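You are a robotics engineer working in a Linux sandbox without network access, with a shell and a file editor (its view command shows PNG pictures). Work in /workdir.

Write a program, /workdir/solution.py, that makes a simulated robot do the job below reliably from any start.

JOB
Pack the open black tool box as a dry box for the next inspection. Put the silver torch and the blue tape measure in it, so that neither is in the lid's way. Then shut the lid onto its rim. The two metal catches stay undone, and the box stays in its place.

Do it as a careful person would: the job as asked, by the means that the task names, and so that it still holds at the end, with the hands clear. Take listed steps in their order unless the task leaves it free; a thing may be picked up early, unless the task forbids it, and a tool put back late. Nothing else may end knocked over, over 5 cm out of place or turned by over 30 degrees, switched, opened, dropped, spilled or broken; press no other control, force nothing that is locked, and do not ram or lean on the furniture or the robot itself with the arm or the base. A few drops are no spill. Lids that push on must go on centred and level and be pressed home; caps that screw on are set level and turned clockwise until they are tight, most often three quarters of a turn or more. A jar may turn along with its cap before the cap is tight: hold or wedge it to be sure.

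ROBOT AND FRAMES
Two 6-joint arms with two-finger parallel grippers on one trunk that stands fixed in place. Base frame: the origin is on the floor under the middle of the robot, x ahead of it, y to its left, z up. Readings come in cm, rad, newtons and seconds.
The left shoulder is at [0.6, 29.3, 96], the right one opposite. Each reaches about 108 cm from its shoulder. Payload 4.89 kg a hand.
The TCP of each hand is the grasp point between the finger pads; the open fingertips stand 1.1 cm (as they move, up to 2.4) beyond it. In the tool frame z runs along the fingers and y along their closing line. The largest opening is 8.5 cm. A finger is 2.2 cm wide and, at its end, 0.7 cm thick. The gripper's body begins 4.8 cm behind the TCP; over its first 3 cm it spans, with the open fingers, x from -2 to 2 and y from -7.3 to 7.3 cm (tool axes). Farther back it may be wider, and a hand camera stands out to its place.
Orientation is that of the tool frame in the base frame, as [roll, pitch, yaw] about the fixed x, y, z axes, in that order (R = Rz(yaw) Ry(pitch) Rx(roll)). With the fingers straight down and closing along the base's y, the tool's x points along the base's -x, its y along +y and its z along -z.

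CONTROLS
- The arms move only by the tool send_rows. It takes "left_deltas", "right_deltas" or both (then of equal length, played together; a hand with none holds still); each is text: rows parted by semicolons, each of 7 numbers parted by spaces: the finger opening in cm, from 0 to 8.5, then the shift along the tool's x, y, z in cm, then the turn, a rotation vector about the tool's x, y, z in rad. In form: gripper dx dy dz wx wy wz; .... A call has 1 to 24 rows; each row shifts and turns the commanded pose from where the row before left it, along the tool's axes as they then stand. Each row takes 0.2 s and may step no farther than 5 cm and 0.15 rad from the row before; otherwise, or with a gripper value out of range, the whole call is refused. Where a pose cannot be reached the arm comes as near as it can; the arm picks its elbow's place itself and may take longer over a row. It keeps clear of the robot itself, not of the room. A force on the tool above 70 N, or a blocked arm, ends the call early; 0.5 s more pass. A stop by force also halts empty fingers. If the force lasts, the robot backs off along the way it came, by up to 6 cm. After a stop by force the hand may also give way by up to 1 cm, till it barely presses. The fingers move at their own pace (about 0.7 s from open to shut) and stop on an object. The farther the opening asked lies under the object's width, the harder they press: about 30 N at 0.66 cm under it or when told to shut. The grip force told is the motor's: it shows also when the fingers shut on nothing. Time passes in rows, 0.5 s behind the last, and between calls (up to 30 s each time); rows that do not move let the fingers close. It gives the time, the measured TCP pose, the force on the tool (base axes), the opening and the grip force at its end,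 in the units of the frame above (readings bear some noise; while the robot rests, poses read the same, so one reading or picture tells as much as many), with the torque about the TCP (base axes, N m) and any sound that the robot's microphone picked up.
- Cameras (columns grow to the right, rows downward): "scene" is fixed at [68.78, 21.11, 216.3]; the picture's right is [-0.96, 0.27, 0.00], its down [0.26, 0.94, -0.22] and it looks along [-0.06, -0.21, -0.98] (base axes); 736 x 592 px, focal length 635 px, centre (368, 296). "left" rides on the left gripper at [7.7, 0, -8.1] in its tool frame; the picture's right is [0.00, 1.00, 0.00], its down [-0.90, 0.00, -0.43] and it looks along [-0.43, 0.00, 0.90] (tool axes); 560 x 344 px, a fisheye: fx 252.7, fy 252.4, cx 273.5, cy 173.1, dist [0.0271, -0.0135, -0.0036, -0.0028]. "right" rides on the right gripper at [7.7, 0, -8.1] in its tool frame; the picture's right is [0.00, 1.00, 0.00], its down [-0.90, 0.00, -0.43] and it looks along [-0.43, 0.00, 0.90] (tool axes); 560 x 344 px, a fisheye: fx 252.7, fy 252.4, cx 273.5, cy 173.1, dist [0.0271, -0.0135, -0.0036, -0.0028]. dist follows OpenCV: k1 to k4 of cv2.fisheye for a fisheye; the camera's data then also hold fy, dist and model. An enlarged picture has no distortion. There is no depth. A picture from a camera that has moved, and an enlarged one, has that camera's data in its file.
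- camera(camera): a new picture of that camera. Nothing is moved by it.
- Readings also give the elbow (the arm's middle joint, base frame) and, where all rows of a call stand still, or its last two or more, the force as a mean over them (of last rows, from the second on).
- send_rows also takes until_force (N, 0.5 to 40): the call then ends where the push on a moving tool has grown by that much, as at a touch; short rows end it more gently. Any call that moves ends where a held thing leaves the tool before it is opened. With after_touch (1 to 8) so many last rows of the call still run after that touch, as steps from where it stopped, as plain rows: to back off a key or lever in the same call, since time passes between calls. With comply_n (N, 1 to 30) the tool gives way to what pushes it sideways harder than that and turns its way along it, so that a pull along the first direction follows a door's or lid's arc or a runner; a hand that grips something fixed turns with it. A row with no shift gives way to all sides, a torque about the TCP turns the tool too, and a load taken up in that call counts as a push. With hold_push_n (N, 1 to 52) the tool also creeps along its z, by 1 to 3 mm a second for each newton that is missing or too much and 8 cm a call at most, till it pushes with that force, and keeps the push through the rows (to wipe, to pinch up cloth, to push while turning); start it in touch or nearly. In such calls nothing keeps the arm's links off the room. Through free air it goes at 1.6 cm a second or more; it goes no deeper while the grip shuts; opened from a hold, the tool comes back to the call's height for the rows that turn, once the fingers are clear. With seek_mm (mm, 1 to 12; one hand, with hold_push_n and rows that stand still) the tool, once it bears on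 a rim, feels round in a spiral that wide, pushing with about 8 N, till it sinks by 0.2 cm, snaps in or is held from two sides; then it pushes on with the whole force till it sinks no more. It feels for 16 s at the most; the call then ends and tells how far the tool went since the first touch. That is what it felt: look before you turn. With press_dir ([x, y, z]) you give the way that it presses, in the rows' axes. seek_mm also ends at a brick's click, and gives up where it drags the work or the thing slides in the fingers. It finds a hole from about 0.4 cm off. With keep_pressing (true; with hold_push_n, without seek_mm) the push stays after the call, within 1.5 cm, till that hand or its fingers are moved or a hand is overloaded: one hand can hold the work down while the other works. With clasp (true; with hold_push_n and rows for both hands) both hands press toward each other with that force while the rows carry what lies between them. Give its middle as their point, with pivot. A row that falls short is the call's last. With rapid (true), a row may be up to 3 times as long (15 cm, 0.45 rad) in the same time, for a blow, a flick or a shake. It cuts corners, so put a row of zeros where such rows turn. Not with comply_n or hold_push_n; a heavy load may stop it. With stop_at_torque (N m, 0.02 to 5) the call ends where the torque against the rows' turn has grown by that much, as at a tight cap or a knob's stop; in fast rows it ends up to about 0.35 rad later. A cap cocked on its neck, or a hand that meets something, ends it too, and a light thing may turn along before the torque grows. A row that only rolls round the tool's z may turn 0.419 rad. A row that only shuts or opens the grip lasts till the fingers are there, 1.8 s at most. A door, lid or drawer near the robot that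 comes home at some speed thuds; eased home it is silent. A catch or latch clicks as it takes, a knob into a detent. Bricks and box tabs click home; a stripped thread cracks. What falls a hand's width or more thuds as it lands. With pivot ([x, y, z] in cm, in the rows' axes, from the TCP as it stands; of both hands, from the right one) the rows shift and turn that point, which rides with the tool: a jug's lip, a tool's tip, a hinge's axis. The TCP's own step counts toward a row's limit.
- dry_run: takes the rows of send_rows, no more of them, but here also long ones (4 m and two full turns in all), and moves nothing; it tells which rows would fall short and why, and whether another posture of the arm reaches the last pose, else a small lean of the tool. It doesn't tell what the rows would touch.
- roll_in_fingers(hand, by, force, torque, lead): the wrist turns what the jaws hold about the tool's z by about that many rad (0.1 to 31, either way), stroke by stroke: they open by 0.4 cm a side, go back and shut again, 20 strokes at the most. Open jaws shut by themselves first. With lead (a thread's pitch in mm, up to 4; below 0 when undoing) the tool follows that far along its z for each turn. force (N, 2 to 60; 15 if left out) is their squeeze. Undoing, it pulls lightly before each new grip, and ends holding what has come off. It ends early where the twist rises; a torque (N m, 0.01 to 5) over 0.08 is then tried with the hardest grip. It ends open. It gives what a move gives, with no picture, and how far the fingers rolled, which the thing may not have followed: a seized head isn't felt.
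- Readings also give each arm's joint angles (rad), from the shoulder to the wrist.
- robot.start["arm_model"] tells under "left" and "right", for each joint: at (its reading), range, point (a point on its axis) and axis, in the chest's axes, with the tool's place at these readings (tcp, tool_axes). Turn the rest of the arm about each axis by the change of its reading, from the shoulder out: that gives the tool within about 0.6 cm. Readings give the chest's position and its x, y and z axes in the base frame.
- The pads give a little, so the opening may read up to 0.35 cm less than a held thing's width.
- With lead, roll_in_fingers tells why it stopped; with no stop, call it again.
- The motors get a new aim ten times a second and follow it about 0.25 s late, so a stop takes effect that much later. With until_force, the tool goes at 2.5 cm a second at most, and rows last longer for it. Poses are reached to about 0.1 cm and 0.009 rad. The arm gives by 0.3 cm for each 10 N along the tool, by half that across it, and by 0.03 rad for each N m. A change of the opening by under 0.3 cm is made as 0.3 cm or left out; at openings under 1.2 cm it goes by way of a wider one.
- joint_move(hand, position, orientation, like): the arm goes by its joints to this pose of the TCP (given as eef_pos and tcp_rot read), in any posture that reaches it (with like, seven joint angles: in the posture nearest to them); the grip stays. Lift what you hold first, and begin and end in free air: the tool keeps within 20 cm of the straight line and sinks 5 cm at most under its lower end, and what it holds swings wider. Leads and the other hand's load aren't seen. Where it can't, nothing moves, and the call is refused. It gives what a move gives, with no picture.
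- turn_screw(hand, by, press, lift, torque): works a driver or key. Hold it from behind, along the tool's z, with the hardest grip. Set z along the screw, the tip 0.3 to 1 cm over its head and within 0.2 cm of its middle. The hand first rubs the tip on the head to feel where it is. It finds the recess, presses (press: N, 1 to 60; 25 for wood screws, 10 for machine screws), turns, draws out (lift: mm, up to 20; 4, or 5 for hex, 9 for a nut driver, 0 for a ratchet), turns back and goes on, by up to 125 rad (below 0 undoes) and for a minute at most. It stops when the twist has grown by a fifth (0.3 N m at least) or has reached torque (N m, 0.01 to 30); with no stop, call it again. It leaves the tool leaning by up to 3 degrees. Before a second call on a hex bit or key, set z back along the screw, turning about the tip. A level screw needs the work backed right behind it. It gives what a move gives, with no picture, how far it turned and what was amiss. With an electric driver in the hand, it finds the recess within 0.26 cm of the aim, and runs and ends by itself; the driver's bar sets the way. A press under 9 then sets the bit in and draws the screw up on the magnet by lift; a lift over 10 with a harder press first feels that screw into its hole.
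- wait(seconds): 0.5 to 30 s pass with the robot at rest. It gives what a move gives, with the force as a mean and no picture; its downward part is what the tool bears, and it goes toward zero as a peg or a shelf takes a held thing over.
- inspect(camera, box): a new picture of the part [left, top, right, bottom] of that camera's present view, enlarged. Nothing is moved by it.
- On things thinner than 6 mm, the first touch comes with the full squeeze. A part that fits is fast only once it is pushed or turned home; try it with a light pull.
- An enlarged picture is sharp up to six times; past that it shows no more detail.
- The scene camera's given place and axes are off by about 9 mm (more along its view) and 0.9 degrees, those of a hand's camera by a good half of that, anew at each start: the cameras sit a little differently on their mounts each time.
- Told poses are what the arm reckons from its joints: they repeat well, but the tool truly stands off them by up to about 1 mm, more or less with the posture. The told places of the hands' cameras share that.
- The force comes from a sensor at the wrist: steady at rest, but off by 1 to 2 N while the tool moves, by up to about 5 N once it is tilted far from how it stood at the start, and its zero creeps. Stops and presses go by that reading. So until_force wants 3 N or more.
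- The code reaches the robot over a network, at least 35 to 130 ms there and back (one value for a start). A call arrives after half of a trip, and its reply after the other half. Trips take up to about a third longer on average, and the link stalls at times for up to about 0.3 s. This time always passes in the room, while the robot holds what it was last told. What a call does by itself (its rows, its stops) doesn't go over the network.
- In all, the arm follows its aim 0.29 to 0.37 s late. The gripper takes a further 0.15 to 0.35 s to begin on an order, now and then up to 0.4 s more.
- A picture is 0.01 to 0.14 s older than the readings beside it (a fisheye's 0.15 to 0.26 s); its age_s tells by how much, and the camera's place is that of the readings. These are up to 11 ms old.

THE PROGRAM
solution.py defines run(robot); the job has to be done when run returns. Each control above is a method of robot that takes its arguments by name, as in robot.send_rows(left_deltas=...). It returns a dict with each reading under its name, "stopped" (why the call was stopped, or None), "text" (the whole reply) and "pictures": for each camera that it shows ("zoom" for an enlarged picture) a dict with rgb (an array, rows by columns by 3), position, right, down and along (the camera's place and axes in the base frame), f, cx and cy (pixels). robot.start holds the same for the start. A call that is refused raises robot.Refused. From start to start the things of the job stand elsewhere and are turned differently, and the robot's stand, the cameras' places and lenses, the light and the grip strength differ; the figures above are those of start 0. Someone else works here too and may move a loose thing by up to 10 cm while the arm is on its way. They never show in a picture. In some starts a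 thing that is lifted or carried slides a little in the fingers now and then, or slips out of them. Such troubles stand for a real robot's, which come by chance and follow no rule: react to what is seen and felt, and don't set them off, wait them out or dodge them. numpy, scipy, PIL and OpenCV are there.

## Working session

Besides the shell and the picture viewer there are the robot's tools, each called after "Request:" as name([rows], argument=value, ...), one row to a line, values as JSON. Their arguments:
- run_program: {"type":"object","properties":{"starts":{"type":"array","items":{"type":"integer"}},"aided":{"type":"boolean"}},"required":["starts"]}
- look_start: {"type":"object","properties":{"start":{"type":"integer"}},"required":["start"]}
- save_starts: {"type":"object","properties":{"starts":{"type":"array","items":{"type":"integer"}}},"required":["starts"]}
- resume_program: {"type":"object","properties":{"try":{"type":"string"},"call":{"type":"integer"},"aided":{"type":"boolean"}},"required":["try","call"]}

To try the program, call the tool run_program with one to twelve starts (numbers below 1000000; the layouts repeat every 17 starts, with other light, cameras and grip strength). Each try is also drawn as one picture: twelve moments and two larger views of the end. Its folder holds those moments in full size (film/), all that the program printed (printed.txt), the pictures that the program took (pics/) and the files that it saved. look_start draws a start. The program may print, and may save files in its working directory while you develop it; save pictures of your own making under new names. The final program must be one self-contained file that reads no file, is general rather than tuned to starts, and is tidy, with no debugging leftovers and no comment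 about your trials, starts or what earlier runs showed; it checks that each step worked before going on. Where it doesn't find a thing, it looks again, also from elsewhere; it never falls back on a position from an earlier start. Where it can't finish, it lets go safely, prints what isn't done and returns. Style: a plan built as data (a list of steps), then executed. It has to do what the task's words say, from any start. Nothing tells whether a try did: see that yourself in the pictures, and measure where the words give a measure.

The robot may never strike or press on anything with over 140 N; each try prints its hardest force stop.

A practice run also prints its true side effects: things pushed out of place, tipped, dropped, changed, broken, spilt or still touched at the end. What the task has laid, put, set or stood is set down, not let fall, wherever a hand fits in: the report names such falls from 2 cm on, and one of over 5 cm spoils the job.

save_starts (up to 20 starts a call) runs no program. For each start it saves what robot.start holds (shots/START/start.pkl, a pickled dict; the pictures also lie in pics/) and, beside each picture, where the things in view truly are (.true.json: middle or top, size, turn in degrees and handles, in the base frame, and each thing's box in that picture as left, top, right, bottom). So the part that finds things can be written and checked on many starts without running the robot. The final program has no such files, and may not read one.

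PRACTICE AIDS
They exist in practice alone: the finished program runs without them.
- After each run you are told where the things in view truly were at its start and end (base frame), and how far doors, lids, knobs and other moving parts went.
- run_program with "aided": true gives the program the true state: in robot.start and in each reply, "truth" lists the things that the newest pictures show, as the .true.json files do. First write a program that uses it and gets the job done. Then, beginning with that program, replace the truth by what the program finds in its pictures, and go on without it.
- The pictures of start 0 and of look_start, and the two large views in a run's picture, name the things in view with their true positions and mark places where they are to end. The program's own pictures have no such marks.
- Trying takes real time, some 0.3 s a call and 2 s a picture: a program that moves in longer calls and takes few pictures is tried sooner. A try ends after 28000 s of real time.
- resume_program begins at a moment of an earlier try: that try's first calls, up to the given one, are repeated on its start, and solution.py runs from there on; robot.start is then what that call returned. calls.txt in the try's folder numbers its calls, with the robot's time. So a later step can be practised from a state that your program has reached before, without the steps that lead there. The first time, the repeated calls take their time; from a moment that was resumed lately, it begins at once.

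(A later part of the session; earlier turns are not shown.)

```bash
cd /workdir && cat src/75_eyes.py && cat dev/t48.py && cat dev/common.py
```

```text
# ---------------------------------------------------------------- looking

GAZE = unit([-0.2, 0, 1])     # in the tool frame: the middle of what its camera sees beside the fingers


def viewpoints(room, arm, target, distances, unhidden):
    """Tool poses in free air from which the arm's camera sees a point, and the cost of each."""
    far, tilt, bearing, spin = grid(distances, np.radians([8, 22, 35, 48]), np.radians(np.arange(0, 360, 30)),
                                    np.radians(np.arange(0, 360, 30))).T
    sight = np.column_stack([np.sin(tilt) * np.cos(bearing), np.sin(tilt) * np.sin(bearing), -np.cos(tilt)])
    axes = axes_from(sight, np.column_stack([np.cos(spin), np.sin(spin), 0 * spin])) @ axes_from(GAZE, np.eye(3)[0]).T
    poses = frame(target - far[:, None] * sight - axes @ CAMERA_IN_TOOL[:3, 3], axes)
    hands = carried(poses, hand_balls(FULL_OPENING))
    roomy = (hands[..., 2] - hands[..., 3]).min(-1) > room.bench + CRUISE
    roomy &= (room.gap(hands, arm.side).min(-1) > 5) & (np.abs(poses[:, 1, 3]) < 62) & (poses[:, 0, 3] > 25)
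    if unhidden:
        rays = target - np.linspace(0.1, 1, 40)[:, None, None] * far[:, None] * sight
        roomy &= room.box_distance(rays).min(0) > 1.5
    cost = room.strain(arm, poses[roomy, None], FULL_OPENING)
    return poses[roomy][cost < 0.5], (cost + 1.2 * tilt[roomy] ** 2)[cost < 0.5]


class Eyes:
    """The cameras, with what has been learnt about their mounts and colours."""

    def __init__(self, body):
        self.body = body
        self.mounts = {"scene": Mount([0.9, 0.9, 1.3], 0.9), **{side: Mount([0.5, 0.5, 0.5], 0.5) for side in SIDES}}
        self.casts = {camera: colour_cast(body.robot.start["pictures"][camera]["rgb"]) for camera in self.mounts}

    def view(self, camera, reply):
        return View(reply["pictures"][camera], self.mounts[camera], self.casts[camera], self.body.balls())

    def first_views(self):
        return [self.view(camera, self.body.robot.start) for camera in self.mounts]

    def look(self, camera):
        self.body.settle()
        return self.view(camera, self.body.robot.camera(camera=camera))

    def look_round(self, side, target, distances, count, unhidden=False):
        """Views of a point by one hand's camera, from places and with turns as unlike as the arm allows."""
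        arm, views, taken = self.body.arms[side], [], []
        poses, cost = viewpoints(self.body.room, arm, target, distances, unhidden)
        for _ in range(min(count, len(poses))):
            worth = -cost - 0.05 * np.abs(arm.inverse(poses) - self.body.joints(side)).sum(-1)
            if taken:
                worth += np.min([np.linalg.norm(poses[:, :3, 3] - pose[:3, 3], axis=1).clip(0, 30) / 30
                                 + np.linalg.norm(poses[:, :3, 0] - pose[:3, 0], axis=1).clip(0, 1.5)
                                 for pose in taken], 0)
            taken.append(poses[np.argmax(worth)])
            if not self.body.travel(side, taken[-1]):
                views.append(self.look(side))
        return views


from common import *
from viz import tile
r,vs,V,st=refit('045_start512')
for s in find_thing(r,vs,'tape measure',BENCH_TILES,14): print(s.place,[f is s.form for f in FORMS['tape measure']].index(True),'%.2f'%s.score)
ims=[]
for i,c,v,_ in V:
    row=[]
    for p in ([56.8,43,96.3],[103,-63.4,97]):
        u=v.pixels(np.array([p]))[0]; k=max(12,int(v.focal[0]*11/np.linalg.norm(v.pose[:3,3]-p)))
        a=cv2.getRectSubPix(v.rgb[:,:,::-1].copy(),(2*k,2*k),tuple(u)); b=cv2.getRectSubPix((v.maps['blue']*v.clear).astype(np.float32),(2*k,2*k),tuple(u))
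        row+=[cv2.resize(a,(130,130)),cv2.cvtColor(cv2.resize((255*b).astype(np.uint8),(130,130)),cv2.COLOR_GRAY2BGR)]
    im=np.hstack(row); cv2.putText(im,f'{i} {c}',(3,14),0,.5,(0,255,0),1); ims.append(im)
cv2.imwrite('/workdir/view/a.png',tile(ims,3))
import sys,json,pickle,time; sys.path.insert(0,'/workdir/dev')
from lib import *
np.set_printoptions(precision=2,suppress=True,linewidth=160)
def start(s):
    d=pickle.load(open(f'/workdir/shots/{s}/start.pkl','rb'))
    if 'pictures' not in d: d['pictures']={c:d[c] for c in ('scene','left','right')}
    return d
def truth(s):
    T={}
    for c in ['scene','left','right']:
        for t in json.load(open(f'/workdir/shots/{s}/pics/000_{c}.true.json'))['things']: T[t['name']]=t
    return T
def tpose(t): return frame([*t['centre'][:2],t['foot_top_z'][0]],turn(UP,np.radians(t['yaw'])))
def home(arm): return frame(np.array([28,50,130.])*arm.mirror,np.diag([-1.,1,-1]))
def mkroom(box,torch,tape,arms):
    r=Room(); r.box=box; r.things={'torch':Sighting(FORMS["torch"][0],torch),'tape measure':Sighting(FORMS["tape measure"][0],tape)}
    for h,a in arms.items(): 
        p,l=a.forward(a.inverse(home(a))); r.arms[h]=np.vstack([l[::2],carried(p,np.array([[0,0,-4,7.],[0,0,-13,7]]))])
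    return r
def reading_balls(d,arms):
    out=[]
    for h,a in arms.items():
        P=frame(d[h+'_eef_pos'],Rotation.from_euler('xyz',d[h+'_tcp_rot']).as_matrix())
        out+=[a.forward(np.delete(d[h+'_joint angles'],2))[1],carried(P,hand_balls(d[h+'_grip_width']))]
    return np.vstack(out)
def start_views(s):
    d=start(s); arms={h:Arm(h,d) for h in SIDES}; b=reading_balls(d,arms)
    return {c:View(d['pictures'][c],Mount([.9,.9,1.3],.9) if c=='scene' else Mount([.5,.5,.5],.5),colour_cast(d['pictures'][c]['rgb']),b) for c in ('scene','left','right')}
import glob
def replay(run):
    """views of a logged run: list of (index,camera,View,truth)"""
    st,log=pickle.load(open(glob.glob(f'/workdir/runs/{run}*/log.pkl')[0],'rb'))
    arms={h:Arm(h,st) for h in SIDES}
    M={'scene':Mount([.9,.9,1.3],.9),'left':Mount([.5,.5,.5],.5),'right':Mount([.5,.5,.5],.5)}
    b=reading_balls(st,arms); out=[]; C={c:colour_cast(st['pictures'][c]['rgb']) for c in M}
    for c in M: out.append((0,c,View(st['pictures'][c],M[c],C[c],b),st.get('truth')))
    for i,(name,kw,r) in enumerate(log):
        if 'left_eef_pos' in r: b=reading_balls(r,arms)
        if name=='camera': c=kw['camera']; out.append((i+1,c,View(r['pictures'][c],M[c],C[c],b),r.get('truth')))
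    return out,M,st,log
def true_box(s):
    T=truth(s%17); B=tpose(T['tool box'])@frame([0,0.41,0]); return B
def berr(b,B): return np.array([*(b[:3,3]-B[:3,3]),np.degrees((yaw_of(b)-yaw_of(B)+np.pi)%(2*np.pi)-np.pi)])
def draw_box(v,box,angle=LID_OPEN,scale=2):
    im=cv2.resize(v.rgb[:,:,::-1],None,fx=scale,fy=scale,interpolation=cv2.INTER_CUBIC)
    im=np.clip(255*(im/255.)**0.6,0,255).astype(np.uint8)
    for part in box_parts(box,angle):
        for u in v.pixels(outline(part,v.pose[:3,3])): cv2.circle(im,(int((u[0]+.5)*scale),int((u[1]+.5)*scale)),1,(0,255,0),-1)
    return im
def fitted(s):
    V,M,st,log=replay(f'01[01]_start{s}'); b,e=pickle.load(open('/workdir/dev/fits.pkl','rb'))[s]
    for c in M: M[c].error=e[c]
    r=Room(); r.box=b; return [v for _,_,v,_ in V],r,st
def terr(seen,t,name):
    e=berr(seen.pose,tpose(t)); return '%d [%5.1f %5.1f %4.0f] %.2f'%([f is seen.form for f in FORMS[name]].index(True),e[0],e[1],e[3],seen.score)
def full_room(s):
    vs,r,st=fitted(s); T=truth(s%17); arms={h:Arm(h,st) for h in SIDES}
    r2=mkroom(r.box,tpose(T['torch']),tpose(T['tape measure']),arms); r2.clutter=Clutter(r2,vs); return r2,arms,vs
class FakeClutter:
    def __init__(s,edge): s.e=edge
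    def inland(s,p): return p[...,0]-s.e
    def distance(s,p): return np.minimum(block_distance(p,[58,47.5,0],[125,60.5,105]),block_distance(p,[88,-70,0],[130,70,96]))
    def bare_round(s,p): return np.minimum(np.minimum(s.inland(p)-1.5,86-p[...,0]),np.minimum(46-p[...,1],62+p[...,1]))
def random_room(seed,arms):
    g=np.random.default_rng(seed)
    while True:
        box=standing(g.uniform(60,76),g.uniform(-10,10),93,g.uniform(-np.pi,np.pi))
        edge=g.choice([46.5,51,57])
        if placed(box,grid([-20,20],[-10.4,10.4],[0]))[:,0].min()>edge-2: break
    def free(p,balls):
        l=local(box,carried(p,balls)[:,:3]); return block_distance(l[:,:2],[-20,-15.5],[20,17]).min()>6 and carried(p,balls)[:,0].min()>edge+2.5
    while True:
        torch=standing(g.uniform(57,76),g.uniform(-56,-22),93,g.uniform(-3.14,3.14))
        if free(torch,FORMS['torch'][0].balls): break
    while True:
        tape=standing(g.uniform(54,82),g.uniform(16,43),93,g.uniform(-3.14,3.14))
        if free(tape,FORMS['tape measure'][0].balls): break
    r=mkroom(box,torch,tape,arms); r.clutter=FakeClutter(edge); return r
def refit(run,n=None):
    """replay a run's survey: room, survey views, all views"""
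    V,M,st,log=replay(run); tr=open(glob.glob(f'/workdir/runs/{run}*/trace.txt')[0]).read()
    k=int(tr.split('#')[1].split()[0]); vs=[v for i,_,v,_ in V if i<=k]
    r=Room(); r.box,_=find_box(vs[:3],M.values()); r.box,s=fit_box(vs,r.box,LID_OPEN,(2,1.2,.6,.3,.3),M.values())
    return r,vs,V,st
```

```bash
cd /workdir && cat src/80_job.py
```

```text
# ---------------------------------------------------------------- the job

BENCH_TILES = grid([56, 82], [-52, -26, 0, 26, 52])
SEARCH_ROUNDS = ([], [(62, -35), (62, 35)], [(70, -55), (70, -15), (70, 15), (70, 55)])     # where the hands go to look
BOX_FITS = 0.5     # share of the box's outline that has to be found in the pictures
TOUCH = 8          # newtons at which a hand has met something
BEARING = 11       # newtons at which a held thing bears on the ground
LID_PACES = {"reach": dict(step=1.0, until_force=TOUCH), "hook": dict(step=0.4, until_force=25),
             "swing": dict(step=0.8, angle=0.05, until_force=25), "land": dict(step=0.15, until_force=TOUCH),
             "leave": dict(step=1.0)}


def nearer_side(point):
    return SIDES[int(point[1] < 0)]


class Job:
    """The steps of the job, with all that is known of the scene."""

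    def __init__(self, robot):
        self.room = Room()
        self.body = Body(robot, self.room)
        self.eyes = Eyes(self.body)
        self.survey = []     # the views from which the box was measured
        self.laid = set()    # the things that a hand has set down in the box

    def clear_hands(self):
        for side in SIDES:
            self.body.park(side)

    # ---- the box

    def measure_box(self):
        """Find the box from afar, then fit it and the cameras' mounts to views from several sides."""
        room, eyes = self.room, self.eyes
        views = eyes.first_views()
        room.box, support = find_box(views, eyes.mounts.values())
        self.clear_hands()
        views.append(eyes.look("scene"))
        for distances in ([40, 48], [56, 62]):
            if support < BOX_FITS + 0.1:
                for side in SIDES:
                    views += eyes.look_round(side, np.array([70, 0, room.bench]), [68], 2)
                room.box, support = find_box(views, eyes.mounts.values())
            if support >= BOX_FITS:
                for side in SIDES:
                    views += eyes.look_round(side, placed(room.box, [[0, 3, 10]])[0], distances, 3)
                room.box, support = fit_box(views, room.box, LID_OPEN, (2, 1.2, 0.6, 0.3, 0.3), eyes.mounts.values())
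            if support >= BOX_FITS:
                self.survey = views
                return
        raise Trouble("the open box was not found")

    def box_has_moved(self, *cameras):
        """Whether fresh views show the open box off its known place; if so, the new place is noted."""
        room, views = self.room, [self.eyes.look(camera) for camera in cameras]
        here = outline_support(views, room.box, LID_OPEN)
        box, there = fit_box(views, room.box, LID_OPEN, (2, 1, 0.5, 0.3))
        if max(here, there) < BOX_FITS:
            fits = [fit_box(views, guess, LID_OPEN, (4, 3, 2, 1, 0.5)) for guess in [box] + box_guesses(views)]
            box, there = max(fits, key=lambda fit: fit[1])
        convincing = there > max(here + 0.15, np.clip(4 * here, BOX_FITS / 2, BOX_FITS))
        if not convincing or np.abs(placed(box - room.box, [[BOX_X, 0, 0], [-BOX_X, 0, 0]])).max() < 0.4:
            return False
        room.box = box
        print("The box has been moved.")
        return True

    # ---- finding the things

    def find_things(self):
        close = [view for name in FORMS for view in self.locate(name, self.survey)]
        self.room.clutter = Clutter(self.room, self.survey + close)

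    def locate(self, name, views):
        """Find a thing on the bench or in the box, and make sure of it from near by; gives the near views."""
        room, eyes = self.room, self.eyes
        room.things.pop(name, None)
        for stations in SEARCH_ROUNDS:
            if stations:
                views = [view for x, y in stations
                         for view in eyes.look_round(nearer_side([x, y]), np.array([x, y, room.bench]), [40, 48], 2)]
            candidates = find_thing(room, views, name, BENCH_TILES, 14, False)
            candidates += find_thing(room, views, name, placed(room.box, [[-9, 0, 0], [9, 0, 0]]), 12, True)
            tried = []
            for seen in sorted(candidates, key=lambda seen: -seen.score):
                if seen.score < 0.5 * seen.form.sure or any(np.linalg.norm(seen.place - place) < 8 for place in tried):
                    continue
                tried.append(seen.place)
                close = eyes.look_round(nearer_side(seen.place), seen.place + 2 * UP, [25, 32, 40], 2, True)
                in_box = room.in_box(seen.place)
                for view in reversed(close):
                    if self.note(name, find_thing(room, [view], name, [seen.place], 13, in_box)[0], in_box):
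                        return close
        raise Trouble(f"the {name} was not found")

    def note(self, name, seen, in_box):
        """Take a sighting for the thing's pose if it is sure and lies on the right side of the box's walls."""
        if not seen.sure or self.room.in_box(seen.place) != in_box:
            return False
        self.room.things[name] = seen
        return True

    def confirm(self, name, view, expected):
        return self.note(name, find_again(self.room, view, name, expected), self.room.in_box(expected.place))

    def search_again(self, name):
        self.clear_hands()
        self.box_has_moved("scene")
        self.room.clutter.add(self.room, self.locate(name, [self.eyes.look("scene")]))

    # ---- packing

    def is_packed(self, name):
        return name in self.laid and self.room.in_box(self.room.things[name].place)

    def pack_next(self):
        """Put one more thing into the box; the one on its open side had best go first, which makes room there.

        A thing that slips into the box is taken up and set down again, unless it cannot be gripped there.
        """
        room = self.room
        waiting = sorted((name for name in FORMS if not self.is_packed(name)),
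                         key=lambda name: local(room.box, room.things[name].place)[1])
        for tries_left in range(12, -1, -1):
            move = plan_packing(room, self.body.arms, waiting)
            if move is None:
                for name in waiting:
                    self.search_again(name)
            elif not self.move_thing(move.name, move.pick, move.drop):
                self.search_again(move.name)
            if move is None or tries_left == 0:
                self.laid.update(name for name in waiting if room.in_box(room.things[name].place))
            if not waiting or any(self.is_packed(name) for name in waiting):
                return
        raise Trouble(f"no way was found to bring the {' or the '.join(waiting)} into the box")

    def move_thing(self, name, pick, drop):
        """One go at a planned move; gives whether it is known afterwards where the thing is.

        The hand looks at the thing from a little way off, and again with the fingers round it. If that leaves
        a doubt, it draws back for a better look before it grips.
        """
        body, room, side = self.body, self.room, pick.side
        known = False
        stopped = (body.travel(side, pick.way[-1])
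                   or body.follow(side, pick.way[:WAY_POSES - 1:-1], pick.opening, until_force=TOUCH))
        if not stopped:
            for looked_twice in (False, True):
                planned = room.things[name]
                seen = find_again(room, self.eyes.look(side), name, planned)
                known = self.note(name, seen, room.in_box(planned.place))
                if not seen.bears_out(planned) or not self.adjust(name, pick, planned):
                    break
                known, seen = False, room.things[name]
                carry = plan_carry(room, body.arms[side], name, pick, drop)
                if body.follow(side, pick.way[WAY_POSES::-1], until_force=TOUCH):
                    break
                if looked_twice or find_again(room, self.eyes.look(side), name, seen).bears_out(seen):
                    body.grip(side, 0)
                    if body.holds(side, pick.hold.width):
                        return self.deliver(name, pick, carry, drop)
                    break
                body.follow(side, pick.way[1:WAY_POSES + 1], step=1.5)
        if not known:
            room.bumps.append(pick.way[0])
        self.back_out(pick)
        return known

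    def adjust(self, name, pick, planned):
        """Shift a pick-up to where the thing was last seen; gives whether its way is still free."""
        way = self.room.things[name].pose @ np.linalg.inv(planned.pose) @ pick.way
        if self.room.strain(self.body.arms[pick.side], way[None], pick.opening, ignore=name)[0] > pick.cost + 0.7:
            return False
        pick.way = way
        return True

    def back_out(self, reach):
        """If the hand is on this way, open it and take it back along the way to free air."""
        body, side = self.body, reach.side
        distance = np.linalg.norm(reach.way[:, :3, 3] - body.pose(side)[:3, 3], axis=1)
        if distance.min() < 5:
            if body.asked[side] < reach.opening:
                body.grip(side, reach.opening)
            body.follow(side, reach.way[min(distance.argmin() + 1, len(distance) - 1):], step=1.5)

    def deliver(self, name, pick, carry, drop):
        """Carry the gripped thing to its rest and set it down; gives whether it was then seen there."""
        body, room, side = self.body, self.room, pick.side
        form, for_box = room.things.pop(name).form, room.in_box(drop.rest[:3, 3])
        self.laid.discard(name)
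        stuck = body.follow(side, carry.lift[1:], step=1.2) and body.rise(side, carry.lift, until_force=TOUCH)
        route = None if stuck else carry.route
        for tries_left in range(5, -1, -1):
            if not body.laden(side):
                break
            amiss = body.travel(side, drop.way[-1], carry.load, route) or self.box_has_moved(side, "scene")
            if not amiss and body.laden(side) and self.set_down(drop):
                if room.in_box(drop.rest[:3, 3]):
                    self.laid.add(name)
                self.back_out(drop)
                return self.confirm(name, self.eyes.look(side), Sighting(form, drop.rest))
            arm, route = body.arms[side], None
            rests = rests_in_box(room, arm, form) if for_box else rests_on_bench(room, body.arms, name, form)
            drop = plan_set_down(room, arm, name, form, pick.hold, pick.held, *rests, body.joints(side))
            if drop is None or tries_left < 3:
                drop = pick     # back to where it was taken
        if body.laden(side):
            raise Trouble(f"the {name} could not be set down")
        print(f"The {name} has slipped out of the fingers.")
        body.grip(side, pick.opening)
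        return False

    def set_down(self, drop):
        """Lower the held thing till it bears on the ground; gives whether it does, and else goes up again."""
        body, side, contact = self.body, drop.side, drop.way[0]
        down = np.concatenate([drop.way[:0:-1], shifted(contact, np.outer([0.9, -1.5], UP))])
        body.follow(side, down, step=0.5, until_force=BEARING)
        if body.laden(side):
            if body.pose(side)[2, 3] < contact[2, 3] + drop.hold.slide + 0.5:
                return True
            self.room.bumps.append(contact)
        body.rise(side, drop.way)
        return False

    def check_contents(self):
        """See from above that both things lie on the box's floor, well under its rim; pack again what does not."""
        for _ in range(3):
            for name in FORMS:
                seen = self.room.things[name]
                views = self.eyes.look_round(nearer_side(seen.place), seen.place + 2 * UP, [32, 40], 1, True)
                if not any(self.confirm(name, view, seen) for view in views):
                    self.search_again(name)
            missed = [name for name in FORMS if not self.is_packed(name)]
            if not missed:
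                return
            for _ in missed:
                self.pack_next()
        raise Trouble(f"the {missed[0]} is not seen on the box's floor")

    # ---- the lid

    def shut_lid(self):
        """Ease the lid down and see that it lies on the rim; if it still stands open, try another way."""
        body, room, eyes = self.body, self.room, self.eyes
        for _ in range(6):
            plan = plan_lid(room, body.arms)
            if plan is None:
                raise Trouble("neither arm has a free way to shut the lid")
            side, way = plan
            if body.travel(side, way[0].poses[0]):
                room.bumps.append(way[0].poses[-1])
                self.clear_hands()
                continue
            if self.box_has_moved(side, "scene"):
                continue
            self.lead_lid(side, way)
            room.lid = measure_lid([eyes.look(side), eyes.look("scene")], room.box)[0]
            views = eyes.look_round(side, placed(room.box, [[0, -4, 12]])[0], [40, 48], 2)
            room.lid, room.box, support = measure_lid(views + [eyes.look("scene")], room.box)
            if room.lid == 0 and support > 0.7 * BOX_FITS:
                return
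            if room.lid < LID_OPEN:
                raise Trouble("the lid is not seen to lie on its rim")
            room.bumps.append(way[0].poses[-1])
        raise Trouble("the lid still stands open")

    def lead_lid(self, side, way):
        """Go along a way that shuts the lid; if something is amiss before the lid is down, take the hand back."""
        body, offset = self.body, np.zeros(3)
        for number, stretch in enumerate(way):
            if stretch.kind in LID_PACES:
                amiss = body.follow(side, shifted(stretch.poses, offset), stretch.openings, **LID_PACES[stretch.kind])
            else:
                amiss = body.grip(side, stretch.openings[-1])
            if stretch.kind == "pinch":
                amiss = not body.holds(side, BAR_WIDTH)
            elif stretch.kind == "reach":
                amiss = self.box_has_moved(side, "scene") or amiss
            elif stretch.kind == "land":
                offset = body.pose(side)[:3, 3] - stretch.poses[-1, :3, 3]
            if amiss and stretch.angles[-1] > 0:
                self.retrace(side, way[:number + 1])
                return

    def retrace(self, side, way):
        """Go back along these stretches, from wherever the hand has got to in the last."""
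        body = self.body
        for stretch in reversed(way):
            reached = np.linalg.norm(stretch.poses[:, :3, 3] - body.pose(side)[:3, 3], axis=1).argmin()
            if stretch.kind in LID_PACES:
                body.follow(side, stretch.poses[reached::-1], stretch.openings[reached::-1], step=0.8, angle=0.05)
            else:
                body.grip(side, stretch.openings[0])

    def let_go(self):
        """Lower whatever a hand still holds till it bears on something, open that hand, and take both clear."""
        body = self.body
        for side in SIDES:
            if body.laden(side):
                above = body.pose(side)
                below = shifted(above, (self.room.bench - above[2, 3]) * UP)
                if not body.follow(side, below, step=0.5, until_force=TOUCH):
                    raise Trouble(f"the {side} hand found nothing to set its load on")
                body.grip(side, min(body.width(side) + 1.8, FULL_OPENING))
                body.follow(side, above, step=1.5)
        self.clear_hands()


PLAN = [
    ("find and measure the open box", Job.measure_box),
    ("find the torch and the tape measure", Job.find_things),
    ("put the first of the two into the box", Job.pack_next),
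    ("put the second into the box", Job.pack_next),
    ("see that both lie inside, under the rim", Job.check_contents),
    ("shut the lid onto its rim", Job.shut_lid),
    ("take the hands clear", Job.clear_hands),
]


def run(robot):
    job = Job(robot)
    for number, (label, step) in enumerate(PLAN):
        try:
            step(job)
        except Exception as trouble:     # whatever the cause, the hands have to end empty and clear
            print(f"Stopped: {trouble}. Not done: " + "; ".join(label for label, _ in PLAN[number:]) + ".")
            try:
                job.let_go()
            except Exception as further:
                print(f"The hands are not clear: {further}.")
            return
        print(f"Done: {label}.")
```

```bash
cd /workdir && cat src/60_view.py && cat src/20_shapes.py && cat src/68_clutter.py
```

```text
# ---------------------------------------------------------------- pictures


def shades(rgb):
    """For each pixel its warmth (red against blue), its tint (green against both), its light and its red."""
    smooth = cv2.GaussianBlur(np.asarray(rgb, np.float32), (0, 0), 0.7)
    red, green, blue = np.moveaxis(np.log(smooth + 12), -1, 0)
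    return red - blue, green - (red + blue) / 2, np.exp((red + green + blue) / 3) - 12, smooth[..., 0]


def colour_cast(rgb):
    """The warmth and tint that a camera lends to black things, which are the coolest of the dark in a wide view."""
    warmth, tint, light, _ = shades(rgb)
    dark = (light > 15) & (light < 80)
    black = dark & (warmth <= np.percentile(warmth[dark], 25))
    return np.median(warmth[black]), np.median(tint[black])


class View:
    """A picture, its camera's geometry, and maps of what its pixels look like."""

    def __init__(self, picture, mount, cast, robot_balls):
        self.told = frame(picture["position"], axes_from(picture["along"], np.array(picture["right"])))
        self.mount = mount
        self.focal = np.array([picture["f"], picture.get("fy", picture["f"])])
        self.centre = np.array([picture["cx"], picture["cy"]]) - 0.5
        self.dist = picture["dist"] if picture.get("model") == "fisheye" else None
        self.rgb = np.asarray(picture["rgb"])
        self.clear = self.unhidden(robot_balls)
        self.maps = self.classify(*cast)

    @property
    def pose(self):
        return self.told @ self.mount.pose

    def pixels(self, points, pose=None):
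        seen = local(self.pose if pose is None else pose, points)
        if self.dist is None:
            return self.centre + self.focal * seen[..., :2] / np.maximum(seen[..., 2:], 1e-3)
        angle = np.minimum(np.arctan2(np.hypot(seen[..., 0], seen[..., 1]), seen[..., 2]), 1.4)
        radius = angle * np.polyval([*self.dist[::-1], 1], angle ** 2)
        return self.centre + self.focal * unit(seen[..., :2]) * radius[..., None]

    def sample(self, image, pixels):
        """Values of a map at fractional pixels; zero outside the picture."""
        return ndimage.map_coordinates(image, [pixels[..., 1], pixels[..., 0]], order=1)

    def unhidden(self, balls):
        """1 where neither the robot nor the lens's rim hides the scene."""
        clear = np.ones(self.rgb.shape[:2], np.float32)
        if self.dist is not None:
            rows, columns = np.indices(clear.shape)
            clear[np.hypot(columns - self.centre[0], rows - self.centre[1]) > 1.05 * self.focal[0]] = 0
        seen = local(self.pose, balls[:, :3])
        far = np.linalg.norm(seen, axis=1)
        for (u, v), radius, distance, depth in zip(self.pixels(balls[:, :3]), balls[:, 3], far, seen[:, 2]):
            if depth > radius + 1:
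                size = self.focal[0] * ((radius + 0.7) / distance + 0.012)
                cv2.circle(clear, (int(u), int(v)), int(size), 0, -1)
        return clear

    def classify(self, black_warmth, black_tint):
        """Maps from 0 to 1, on a scale from black to the bench's own colour, so that light and camera drop out."""
        warmth, tint, light, red = shades(self.rgb)
        warmth, tint = warmth - black_warmth, tint - black_tint
        wood = (self.clear > 0) & (warmth > 0.29) & (light > 70)
        wood_warmth, wood_light = 0.43, 150.0
        if wood.sum() > 2000:
            wood &= light >= np.percentile(light[wood], 60)
            wood_warmth, wood_light = np.median(warmth[wood]), np.median(light[wood])
        warmth, light = warmth / wood_warmth, light / wood_light
        grey = ramp(warmth, 0.82, 0.51)
        neutral = grey * ramp(warmth, -0.5, -0.2) * ramp(tint, 0.13, 0.08)
        return {"grey": grey, "red": red, "light": light,
                "wood": (1 - grey) * ramp(light, 0.5, 0.75),
                "black": neutral * ramp(light, 0.8, 0.55),
                "silver": neutral * ramp(light, 0.35, 0.65),
                "blue": ramp(warmth, -0.37, -0.77) * ramp(tint, 0.03, -0.01)}

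    def cover(self, parts):
        """1 on the pixels that these convex parts cover."""
        cover = np.zeros_like(self.clear)
        for part in parts:
            pixels = self.pixels(np.vstack([part, outline(part, self.pose[:3, 3])]))
            cv2.fillConvexPoly(cover, cv2.convexHull(np.round(pixels).astype(np.int32)), 1)
        return cover

    def beside_box(self, room):
        """1 on the pixels that show neither the robot nor the box."""
        return self.clear * (1 - self.cover(box_parts(room.box, room.lid, 0.3) + box_fittings(room.box, room.lid)))

    def into_box(self, room):
        """1 on the pixels that show the box's inside."""
        mouth = placed(room.box, rounded_slab(BOX_X - WALL, BOX_Y - WALL, 1, BOX_Z))
        return self.clear * self.cover([mouth]) * (1 - self.cover(box_parts(room.box, room.lid)[1:]))


def across_sight(points, eye, towards):
    """Points projected from the eye onto a plane that faces it."""
    seen = (points - eye) @ axes_from(towards - eye, np.array([0.8, 0.6, 0.01]))
    return (seen[:, :2] / np.maximum(seen[:, 2:], 1e-3)).astype(np.float32)


def outline(part, eye, step=1.0):
    """Points all round the outline of a convex part, as the eye sees it."""
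    corners = part[cv2.convexHull(across_sight(part, eye, part.mean(0)), returnPoints=False)[:, 0]]
    corners = np.vstack([corners, corners[:1]])
    along = np.concatenate([[0], np.cumsum(np.linalg.norm(np.diff(corners, axis=0), axis=1))])
    return np.column_stack([np.interp(np.arange(0, along[-1], step), along, column) for column in corners.T])


class Mount:
    """How far a camera truly sits off its told place: a shift and a turn in its own axes."""

    def __init__(self, shift_spread, turn_spread):
        self.spread = np.array([*shift_spread, *[np.radians(turn_spread)] * 3])
        self.error = np.zeros(6)

    @property
    def pose(self):
        return frame(self.error[:3], Rotation.from_rotvec(self.error[3:]).as_matrix())


# ---------------------------------------------------------------- shapes of the things

# Box frame: origin under its middle, x along the hinge, y towards the hinge, z up.
# Lid frame: origin on the hinge, axes as those of the box while the lid is shut.
BOX_X, BOX_Y, BOX_Z = 19.92, 10.35, 12.05
WALL = 0.4
HINGE = np.array([0.0, 10.6, 12.4])
LID_OPEN = np.radians(105)
LID_FRONT, LID_DEPTH = -20.97, 5.37
TAB_FRONT, TAB_UNDER, TAB_TOP = -22.25, 0.25, 0.95
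BAR = np.array([0.0, -10.6, 8.65])
BAR_WIDTH = 1.25
CATCH_X = 11.2


def lid_pose(box, angle):
    return box @ frame(HINGE, turn([-1, 0, 0], angle))


def body_distance(points):
    """Distance from points of the box frame to its walls and catches."""
    outer = block_distance(points, [-BOX_X, -BOX_Y, 0], [BOX_X, BOX_Y, BOX_Z])
    inner = block_distance(points, [WALL - BOX_X, WALL - BOX_Y, -99], [BOX_X - WALL, BOX_Y - WALL, 99])
    folded = np.concatenate([np.abs(points[..., :1]), points[..., 1:]], -1)
    catch = block_distance(folded, [CATCH_X - 2.3, -15.5, 6.8], [CATCH_X + 2.3, -BOX_Y, 10.0])
    return np.minimum(np.maximum(outer, -inner), catch)


def lid_distance(points):
    """Distance from points of the lid frame to the lid with its tabs and handle."""
    outer = block_distance(points, [-BOX_X, LID_FRONT, 0], [BOX_X, -0.2, LID_DEPTH])
    inner = block_distance(points, [WALL - BOX_X, LID_FRONT + WALL, -99], [BOX_X - WALL, -0.6, LID_DEPTH - WALL])
    tabs = block_distance(points, [-13.6, TAB_FRONT, 0], [13.6, LID_FRONT, 1.2])
    handle = block_distance(points, [-7.5, BAR[1] - 0.7, LID_DEPTH], [7.5, BAR[1] + 0.7, BAR[2] + 0.7])
    return np.minimum(np.maximum(outer, -inner), np.minimum(tabs, handle))


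def rounded_slab(half_x, half_y, radius, z, middle_y=0.0):
    """Corners of a level rectangle with rounded corners."""
    angle = np.linspace(0, np.pi / 2, 5)
    quarter = np.column_stack([half_x + radius * (np.cos(angle) - 1), half_y + radius * (np.sin(angle) - 1), 0 * angle])
    return np.vstack([quarter * [sx, sy, 0] for sx in (-1, 1) for sy in (-1, 1)]) + [0, middle_y, z]


def box_parts(box, angle, margin=0.0):
    """The box and its lid as two convex parts."""
    def slabs(layers, middle_y):
        return np.vstack([rounded_slab(BOX_X + margin - inset, BOX_Y + margin - inset, 1.25, z, middle_y)
                          for inset, z in layers])

    body = slabs([(0.19, 0), (0, BOX_Z + margin)], 0)
    lid = slabs([(0, 0.08 - margin), (0, LID_DEPTH + margin - 0.27), (0.3, LID_DEPTH + margin)], LID_FRONT + BOX_Y)
    return [placed(box, body), placed(lid_pose(box, angle), lid)]


def box_fittings(box, angle):
    """Roomy convex parts round the catches, the carry handle and the lid's tabs."""
    catches = [placed(box, grid([x - 3, x + 3], [-16.0, -BOX_Y], [6.3, 10.6])) for x in (-CATCH_X, CATCH_X)]
    on_lid = [grid([-8.3, 8.3], [-11.8, -9.4], [LID_DEPTH, 9.7])]
    on_lid += [grid([x - half, x + half], [TAB_FRONT - 0.3, LID_FRONT], [0, 1.4])
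               for x, half in ((0, 3.7), (-CATCH_X, 2.6), (CATCH_X, 2.6))]
    return catches + [placed(lid_pose(box, angle), part) for part in on_lid]


@dataclass
class Hold:
    """A place at which a thing can be gripped."""

    frame: np.ndarray      # in the thing's frame: its origin goes between the pads, which close along its y
    width: float           # across the jaws
    slide: float           # how far the thing may slide down in them and still be held
    pitches: tuple         # leans of the hand about y, either way, in degrees
    rolls: tuple = ()      # the same about x
    dislike: float = 0.0
    round: bool = False    # the thing keeps its pose when it is gripped with a roll

    def opening(self, spare):
        return min(self.width + spare, FULL_OPENING)


@dataclass
class Form:
    """One way in which a thing rests. Its frame lies under its middle, with z up."""

    balls: np.ndarray      # x, y, z and radius of the balls that fill it
    parts: list            # convex parts as (corners, whether the part has the thing's colour)
    colour: str
    sure: float            # the score from which a match in the pictures is this thing
    holds: list


def ring(centre, radius, first, second):
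    angle = np.linspace(0, 2 * np.pi, 16, endpoint=False)[:, None]
    return centre + radius * (np.cos(angle) * first + np.sin(angle) * second)


def torch_form():
    """The torch, lying with its head at +x. Its flanks and ends mirror the bench, so only its core looks silver."""
    def axis(x):
        return np.array([x, 0, 1.93 + 0.055 * x])

    def radius(x):
        return np.interp(x, [2.6, 4.6], [1.5, 2.2])

    def core(*stations):
        return np.vstack([ring(axis(x) + 0.15 * radius(x) * UP, 0.7 * radius(x), [0, 1, 0], UP) for x in stations])

    balls = np.array([[*axis(x), radius(x) + 0.15] for x in (-7, -5, -3, -1, 1, 3, 5, 6.8)])
    holds = [Hold(frame(axis(x)), 2 * radius(x), 2.0, (15, 30, 45, 55), (10, 20, 25), dislike, True)
             for x, dislike in ((-2, 0), (-4, 0.5), (-6.2, 1.5), (6.4, 1.5))]     # all of them off the switch
    parts = [(core(-8.2, 2.6), True), (core(2.6, 4.6, 8.2), True), (core(-8.3), False), (core(8.3), False)]
    return Form(balls, parts, "silver", 0.6, holds)


def tape_forms():
    """The tape measure standing on its sole, and lying on either cheek."""
    hub, x, y = np.array([-0.25, 0, 3.35]), np.array([1.0, 0, 0]), np.array([0, 1.0, 0])
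    foot = grid([0, 3.55], [-1.5, 1.5], [0, 2.5])
    case = np.vstack([foot] + [ring(hub + side * y, 3.3, x, UP) for side in (-1.5, 1.5)])
    parts = [(case, False), (ring(hub + 3.45 * unit(0.85 * x + UP), 0.9, y, unit(x - 0.85 * UP)), True)]
    parts += [(np.vstack([ring(hub + side * k * y, 2.7, x, UP) for k in (1.55, 1.9)]), True) for side in (-1, 1)]
    balls = np.column_stack([grid([-1.7, 1.7], [0], [2.0, 4.8]), np.full(4, 2.15)])
    by_cheeks = Hold(frame(hub + 0.25 * UP), 3.4, 5.0, (15, 30, 45, 60), (8, 16))
    by_ends = Hold(standing(0, 0, 3.9, np.pi / 2), 7.2, 4.0, (15, 30, 45), dislike=0.5)
    forms = [Form(balls, parts, "blue", 0.35, [by_cheeks, by_ends])]
    for side in (-1, 1):
        lying = frame([0, side * hub[2], 1.7], turn(x, side * np.pi / 2))
        holds = [Hold(standing(0, 0, 1.7, yaw), width, 3.0, (15, 30, 45), dislike=0.3 * yaw)
                 for yaw, width in ((0, 6.7), (np.pi / 2, 7.2))]
        turned = [(placed(lying, corners), blue) for corners, blue in parts]
        forms.append(Form(carried(lying, balls), turned, "blue", 0.35, holds))
    return forms


FORMS = {"torch": [torch_form()], "tape measure": tape_forms()}


@dataclass
class Sighting:
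    form: Form
    pose: np.ndarray
    score: float = 0.0

    def balls(self):
        return carried(self.pose, self.form.balls)

    @property
    def place(self):
        return self.pose[:3, 3]

    @property
    def sure(self):
        return self.score >= self.form.sure

    def bears_out(self, other):
        """Whether this is a fair match at about the same pose as another sighting."""
        return (self.score > 0.6 * self.form.sure and self.form is other.form
                and np.linalg.norm(self.place - other.place) < 1.5
                and np.cos(yaw_of(self.pose) - yaw_of(other.pose)) > np.cos(0.22))


class Clutter:
    """The bench's near edge, its bare parts, and the space over it that no view could see past."""

    CELL = 1.5

    def __init__(self, room, views):
        self.corner = np.array([36, -84, room.bench + 1.2])
        self.points = self.corner + self.CELL * np.moveaxis(np.indices((52, 113, 9)), 0, -1)
        self.passed, self.blocked = np.zeros((2,) + self.points.shape[:-1])
        self.edge = self.near_edge(room, views)
        self.add(room, views)

    @staticmethod
    def near_edge(room, views):
        """The line x = a + b y across which the dull floor gives way to the bright bench."""
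        lines, y = grid(np.arange(36, 70, 0.5), np.linspace(-0.2, 0.2, 21)), np.arange(-60, 61, 3.0)
        step = np.zeros(len(lines))
        for view in views:
            usable = view.beside_box(room)
            near, far = (view.pixels(np.dstack(np.broadcast_arrays(lines[:, :1] + lines[:, 1:] * y + x, y, room.bench)))
                         for x in (-1, 1))
            rise = view.sample(view.maps["wood"], far) - view.sample(view.maps["wood"], near)
            step += (rise * view.sample(usable, near) * view.sample(usable, far)).sum(1)
        return lines[np.argmax(step)]

    def inland(self, points):
        """How far points lie beyond the bench's near edge."""
        return points[..., 0] - self.edge[0] - self.edge[1] * points[..., 1]

    def add(self, room, views):
        """Count for each cell the views that see wood behind it and those that do not."""
        spikes = 1.7 * np.vstack([np.eye(3), -np.eye(3)])
        things = [np.vstack([ball[:3] + ball[3] * spikes for ball in seen.balls()]) for seen in room.things.values()]
        for seen in room.things.values():
            self.passed += cdist(self.points.reshape(-1, 3), seen.balls()[:, :3]).min(1).reshape(self.passed.shape) < 4
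        for view in views:
            pixels = view.pixels(self.points)
            known = view.sample(view.beside_box(room) * (1 - view.cover(things)), pixels)
            grey = view.sample(view.maps["grey"], pixels)
            self.passed += known * (grey < 0.2)
            self.blocked += known * grey * (unit(view.pose[:3, 3] - self.points)[..., 2] > 0.45)
        filled = (self.passed < 0.2 * self.blocked) & (self.blocked > 2.3) & (self.inland(self.points) > 2)
        heaps = ndimage.label(filled)[0]
        empty = ~np.isin(heaps, heaps[..., :4][heaps[..., :4] > 0])
        empty[-1] = False
        bare = (self.passed > 0.9 + 0.7 * self.blocked) & (self.inland(self.points) > 1.5)
        self.to_heap = self.CELL * (ndimage.distance_transform_edt(empty) - 0.5)
        self.to_cover = self.CELL * (ndimage.distance_transform_edt(bare[..., :1]) - 0.5)

    def read(self, field, points):
        """A field's values at the cells nearest to these points, and how far the points lie outside the cells."""
        cells = (points - self.corner) / self.CELL
        nearest = np.clip(cells, 0, np.subtract(field.shape, 1))
        return (ndimage.map_coordinates(field, np.moveaxis(nearest, -1, 0), order=1),
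                self.CELL * np.linalg.norm(cells - nearest, axis=-1))

    def distance(self, points):
        within, outside = self.read(self.to_heap, points)
        return np.hypot(np.maximum(within, 0), outside)

    def bare_round(self, points):
        """How far the bench has been seen bare round the places under these points."""
        return self.read(self.to_cover, points)[0]
```

```bash
cd /workdir && time python dev/t48.py; ls runs | tail -20; cat dev/t49.py; cat dev/t42.py
```

```text
[ 99.8  -65.    92.86] 2 0.55
[ 99.6  -65.    92.86] 1 0.54
[56.65 43.35 92.86] 0 0.29
[ 97.8  -64.85  92.86] 0 -0.01
043_start306
043_start311
043_start313
043_start315
043_start328
043_start33
043_start332
044_start510
044_start511
044_start512
044_start513
044_start514
044_start515
044_start516
044_start517
044_start518
044_start519
044_start520
044_start521
045_start512
# margins between true and false matches: survey, scene alone, and single near views
from common import *
import os,re
part=int(sys.argv[1]); out=[]
runs=sorted({os.path.basename(os.path.dirname(p)) for p in glob.glob('/workdir/runs/0*_start*/trace.txt')})
seen_s=set(); todo=[]
for run in runs[::-1]:
    s=int(run.split('start')[1]); tr=open(f'/workdir/runs/{run}/trace.txt').read()
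    if s in seen_s or not re.match(r'#\d\d measure_box',tr): continue
    seen_s.add(s); todo.append((run,s))
for run,s in todo[part::2]:
    r,vs,V,st=refit(run); T=truth(s%17); line=[run]
    for name in FORMS:
        p=tpose(T[name])[:3,3]
        for views in (vs,vs[3:4]):
            vm=[search_maps(r,v,FORMS[name][0].colour,False) for v in views]
            rough=[match_form(vm,f,np.array([*c,r.bench]),14,np.radians(np.arange(0,360,15)),.5,True) for c in BENCH_TILES for f in FORMS[name]]
            good=max([x.score for x in rough if np.linalg.norm(x.place-p)<3],default=0); bad=max([x for x in rough if np.linalg.norm(x.place-p)>9],key=lambda x:x.score)
            line.append('%.2f/%.2f@%3.0f,%3.0f'%(good,bad.score,*bad.place[:2]))
    print(*line,flush=True)
from common import *
import lib_v4
part=int(sys.argv[1]); g=np.random.default_rng(part)
def recast(rgb,w,t,k): return np.clip(np.asarray(rgb,float)*k*np.exp([w/2-t/3,2*t/3,-w/2-t/3]),0,255).astype(np.uint8)
for s in list(range(17,34))[part::2]:
    V,M,st,log=replay(f'01[01]_start{s}'); b,e=pickle.load(open('/workdir/dev/fits.pkl','rb'))[s]
    for c in M: M[c].error=e[c]
    r=Room(); r.box=b; T=truth(s%17); vs=[v for _,_,v,_ in V][:10]; cams=[c for _,c,_,_ in V][:10]; line=[]
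    for mode in ('new','old','harsh'):
        if mode=='old':
            for v in vs: v.maps=lib_v4.View.classify(v)
        if mode=='harsh':
            H={c:(g.choice([-.25,.25]),g.choice([-.04,.04]),g.choice([.75,1.1])) for c in M}
            for v,c in zip(vs,cams):
                v.rgb=recast(v.rgb,*H[c]); v.maps=v.classify(*colour_cast(recast(st['pictures'][c]['rgb'],*H[c])))
        for name in FORMS:
            seen=find_thing(r,vs,name,BENCH_TILES,14)[0]; line.append('%.1f/%.2f'%(np.linalg.norm(berr(seen.pose,tpose(T[name]))[:2]),seen.score))
        line.append('edge %.1f |'%Clutter.near_edge(r,vs)[0])
    print(s,*line,flush=True)
real	0m6.235s
user	0m6.142s
sys	0m0.264s
```

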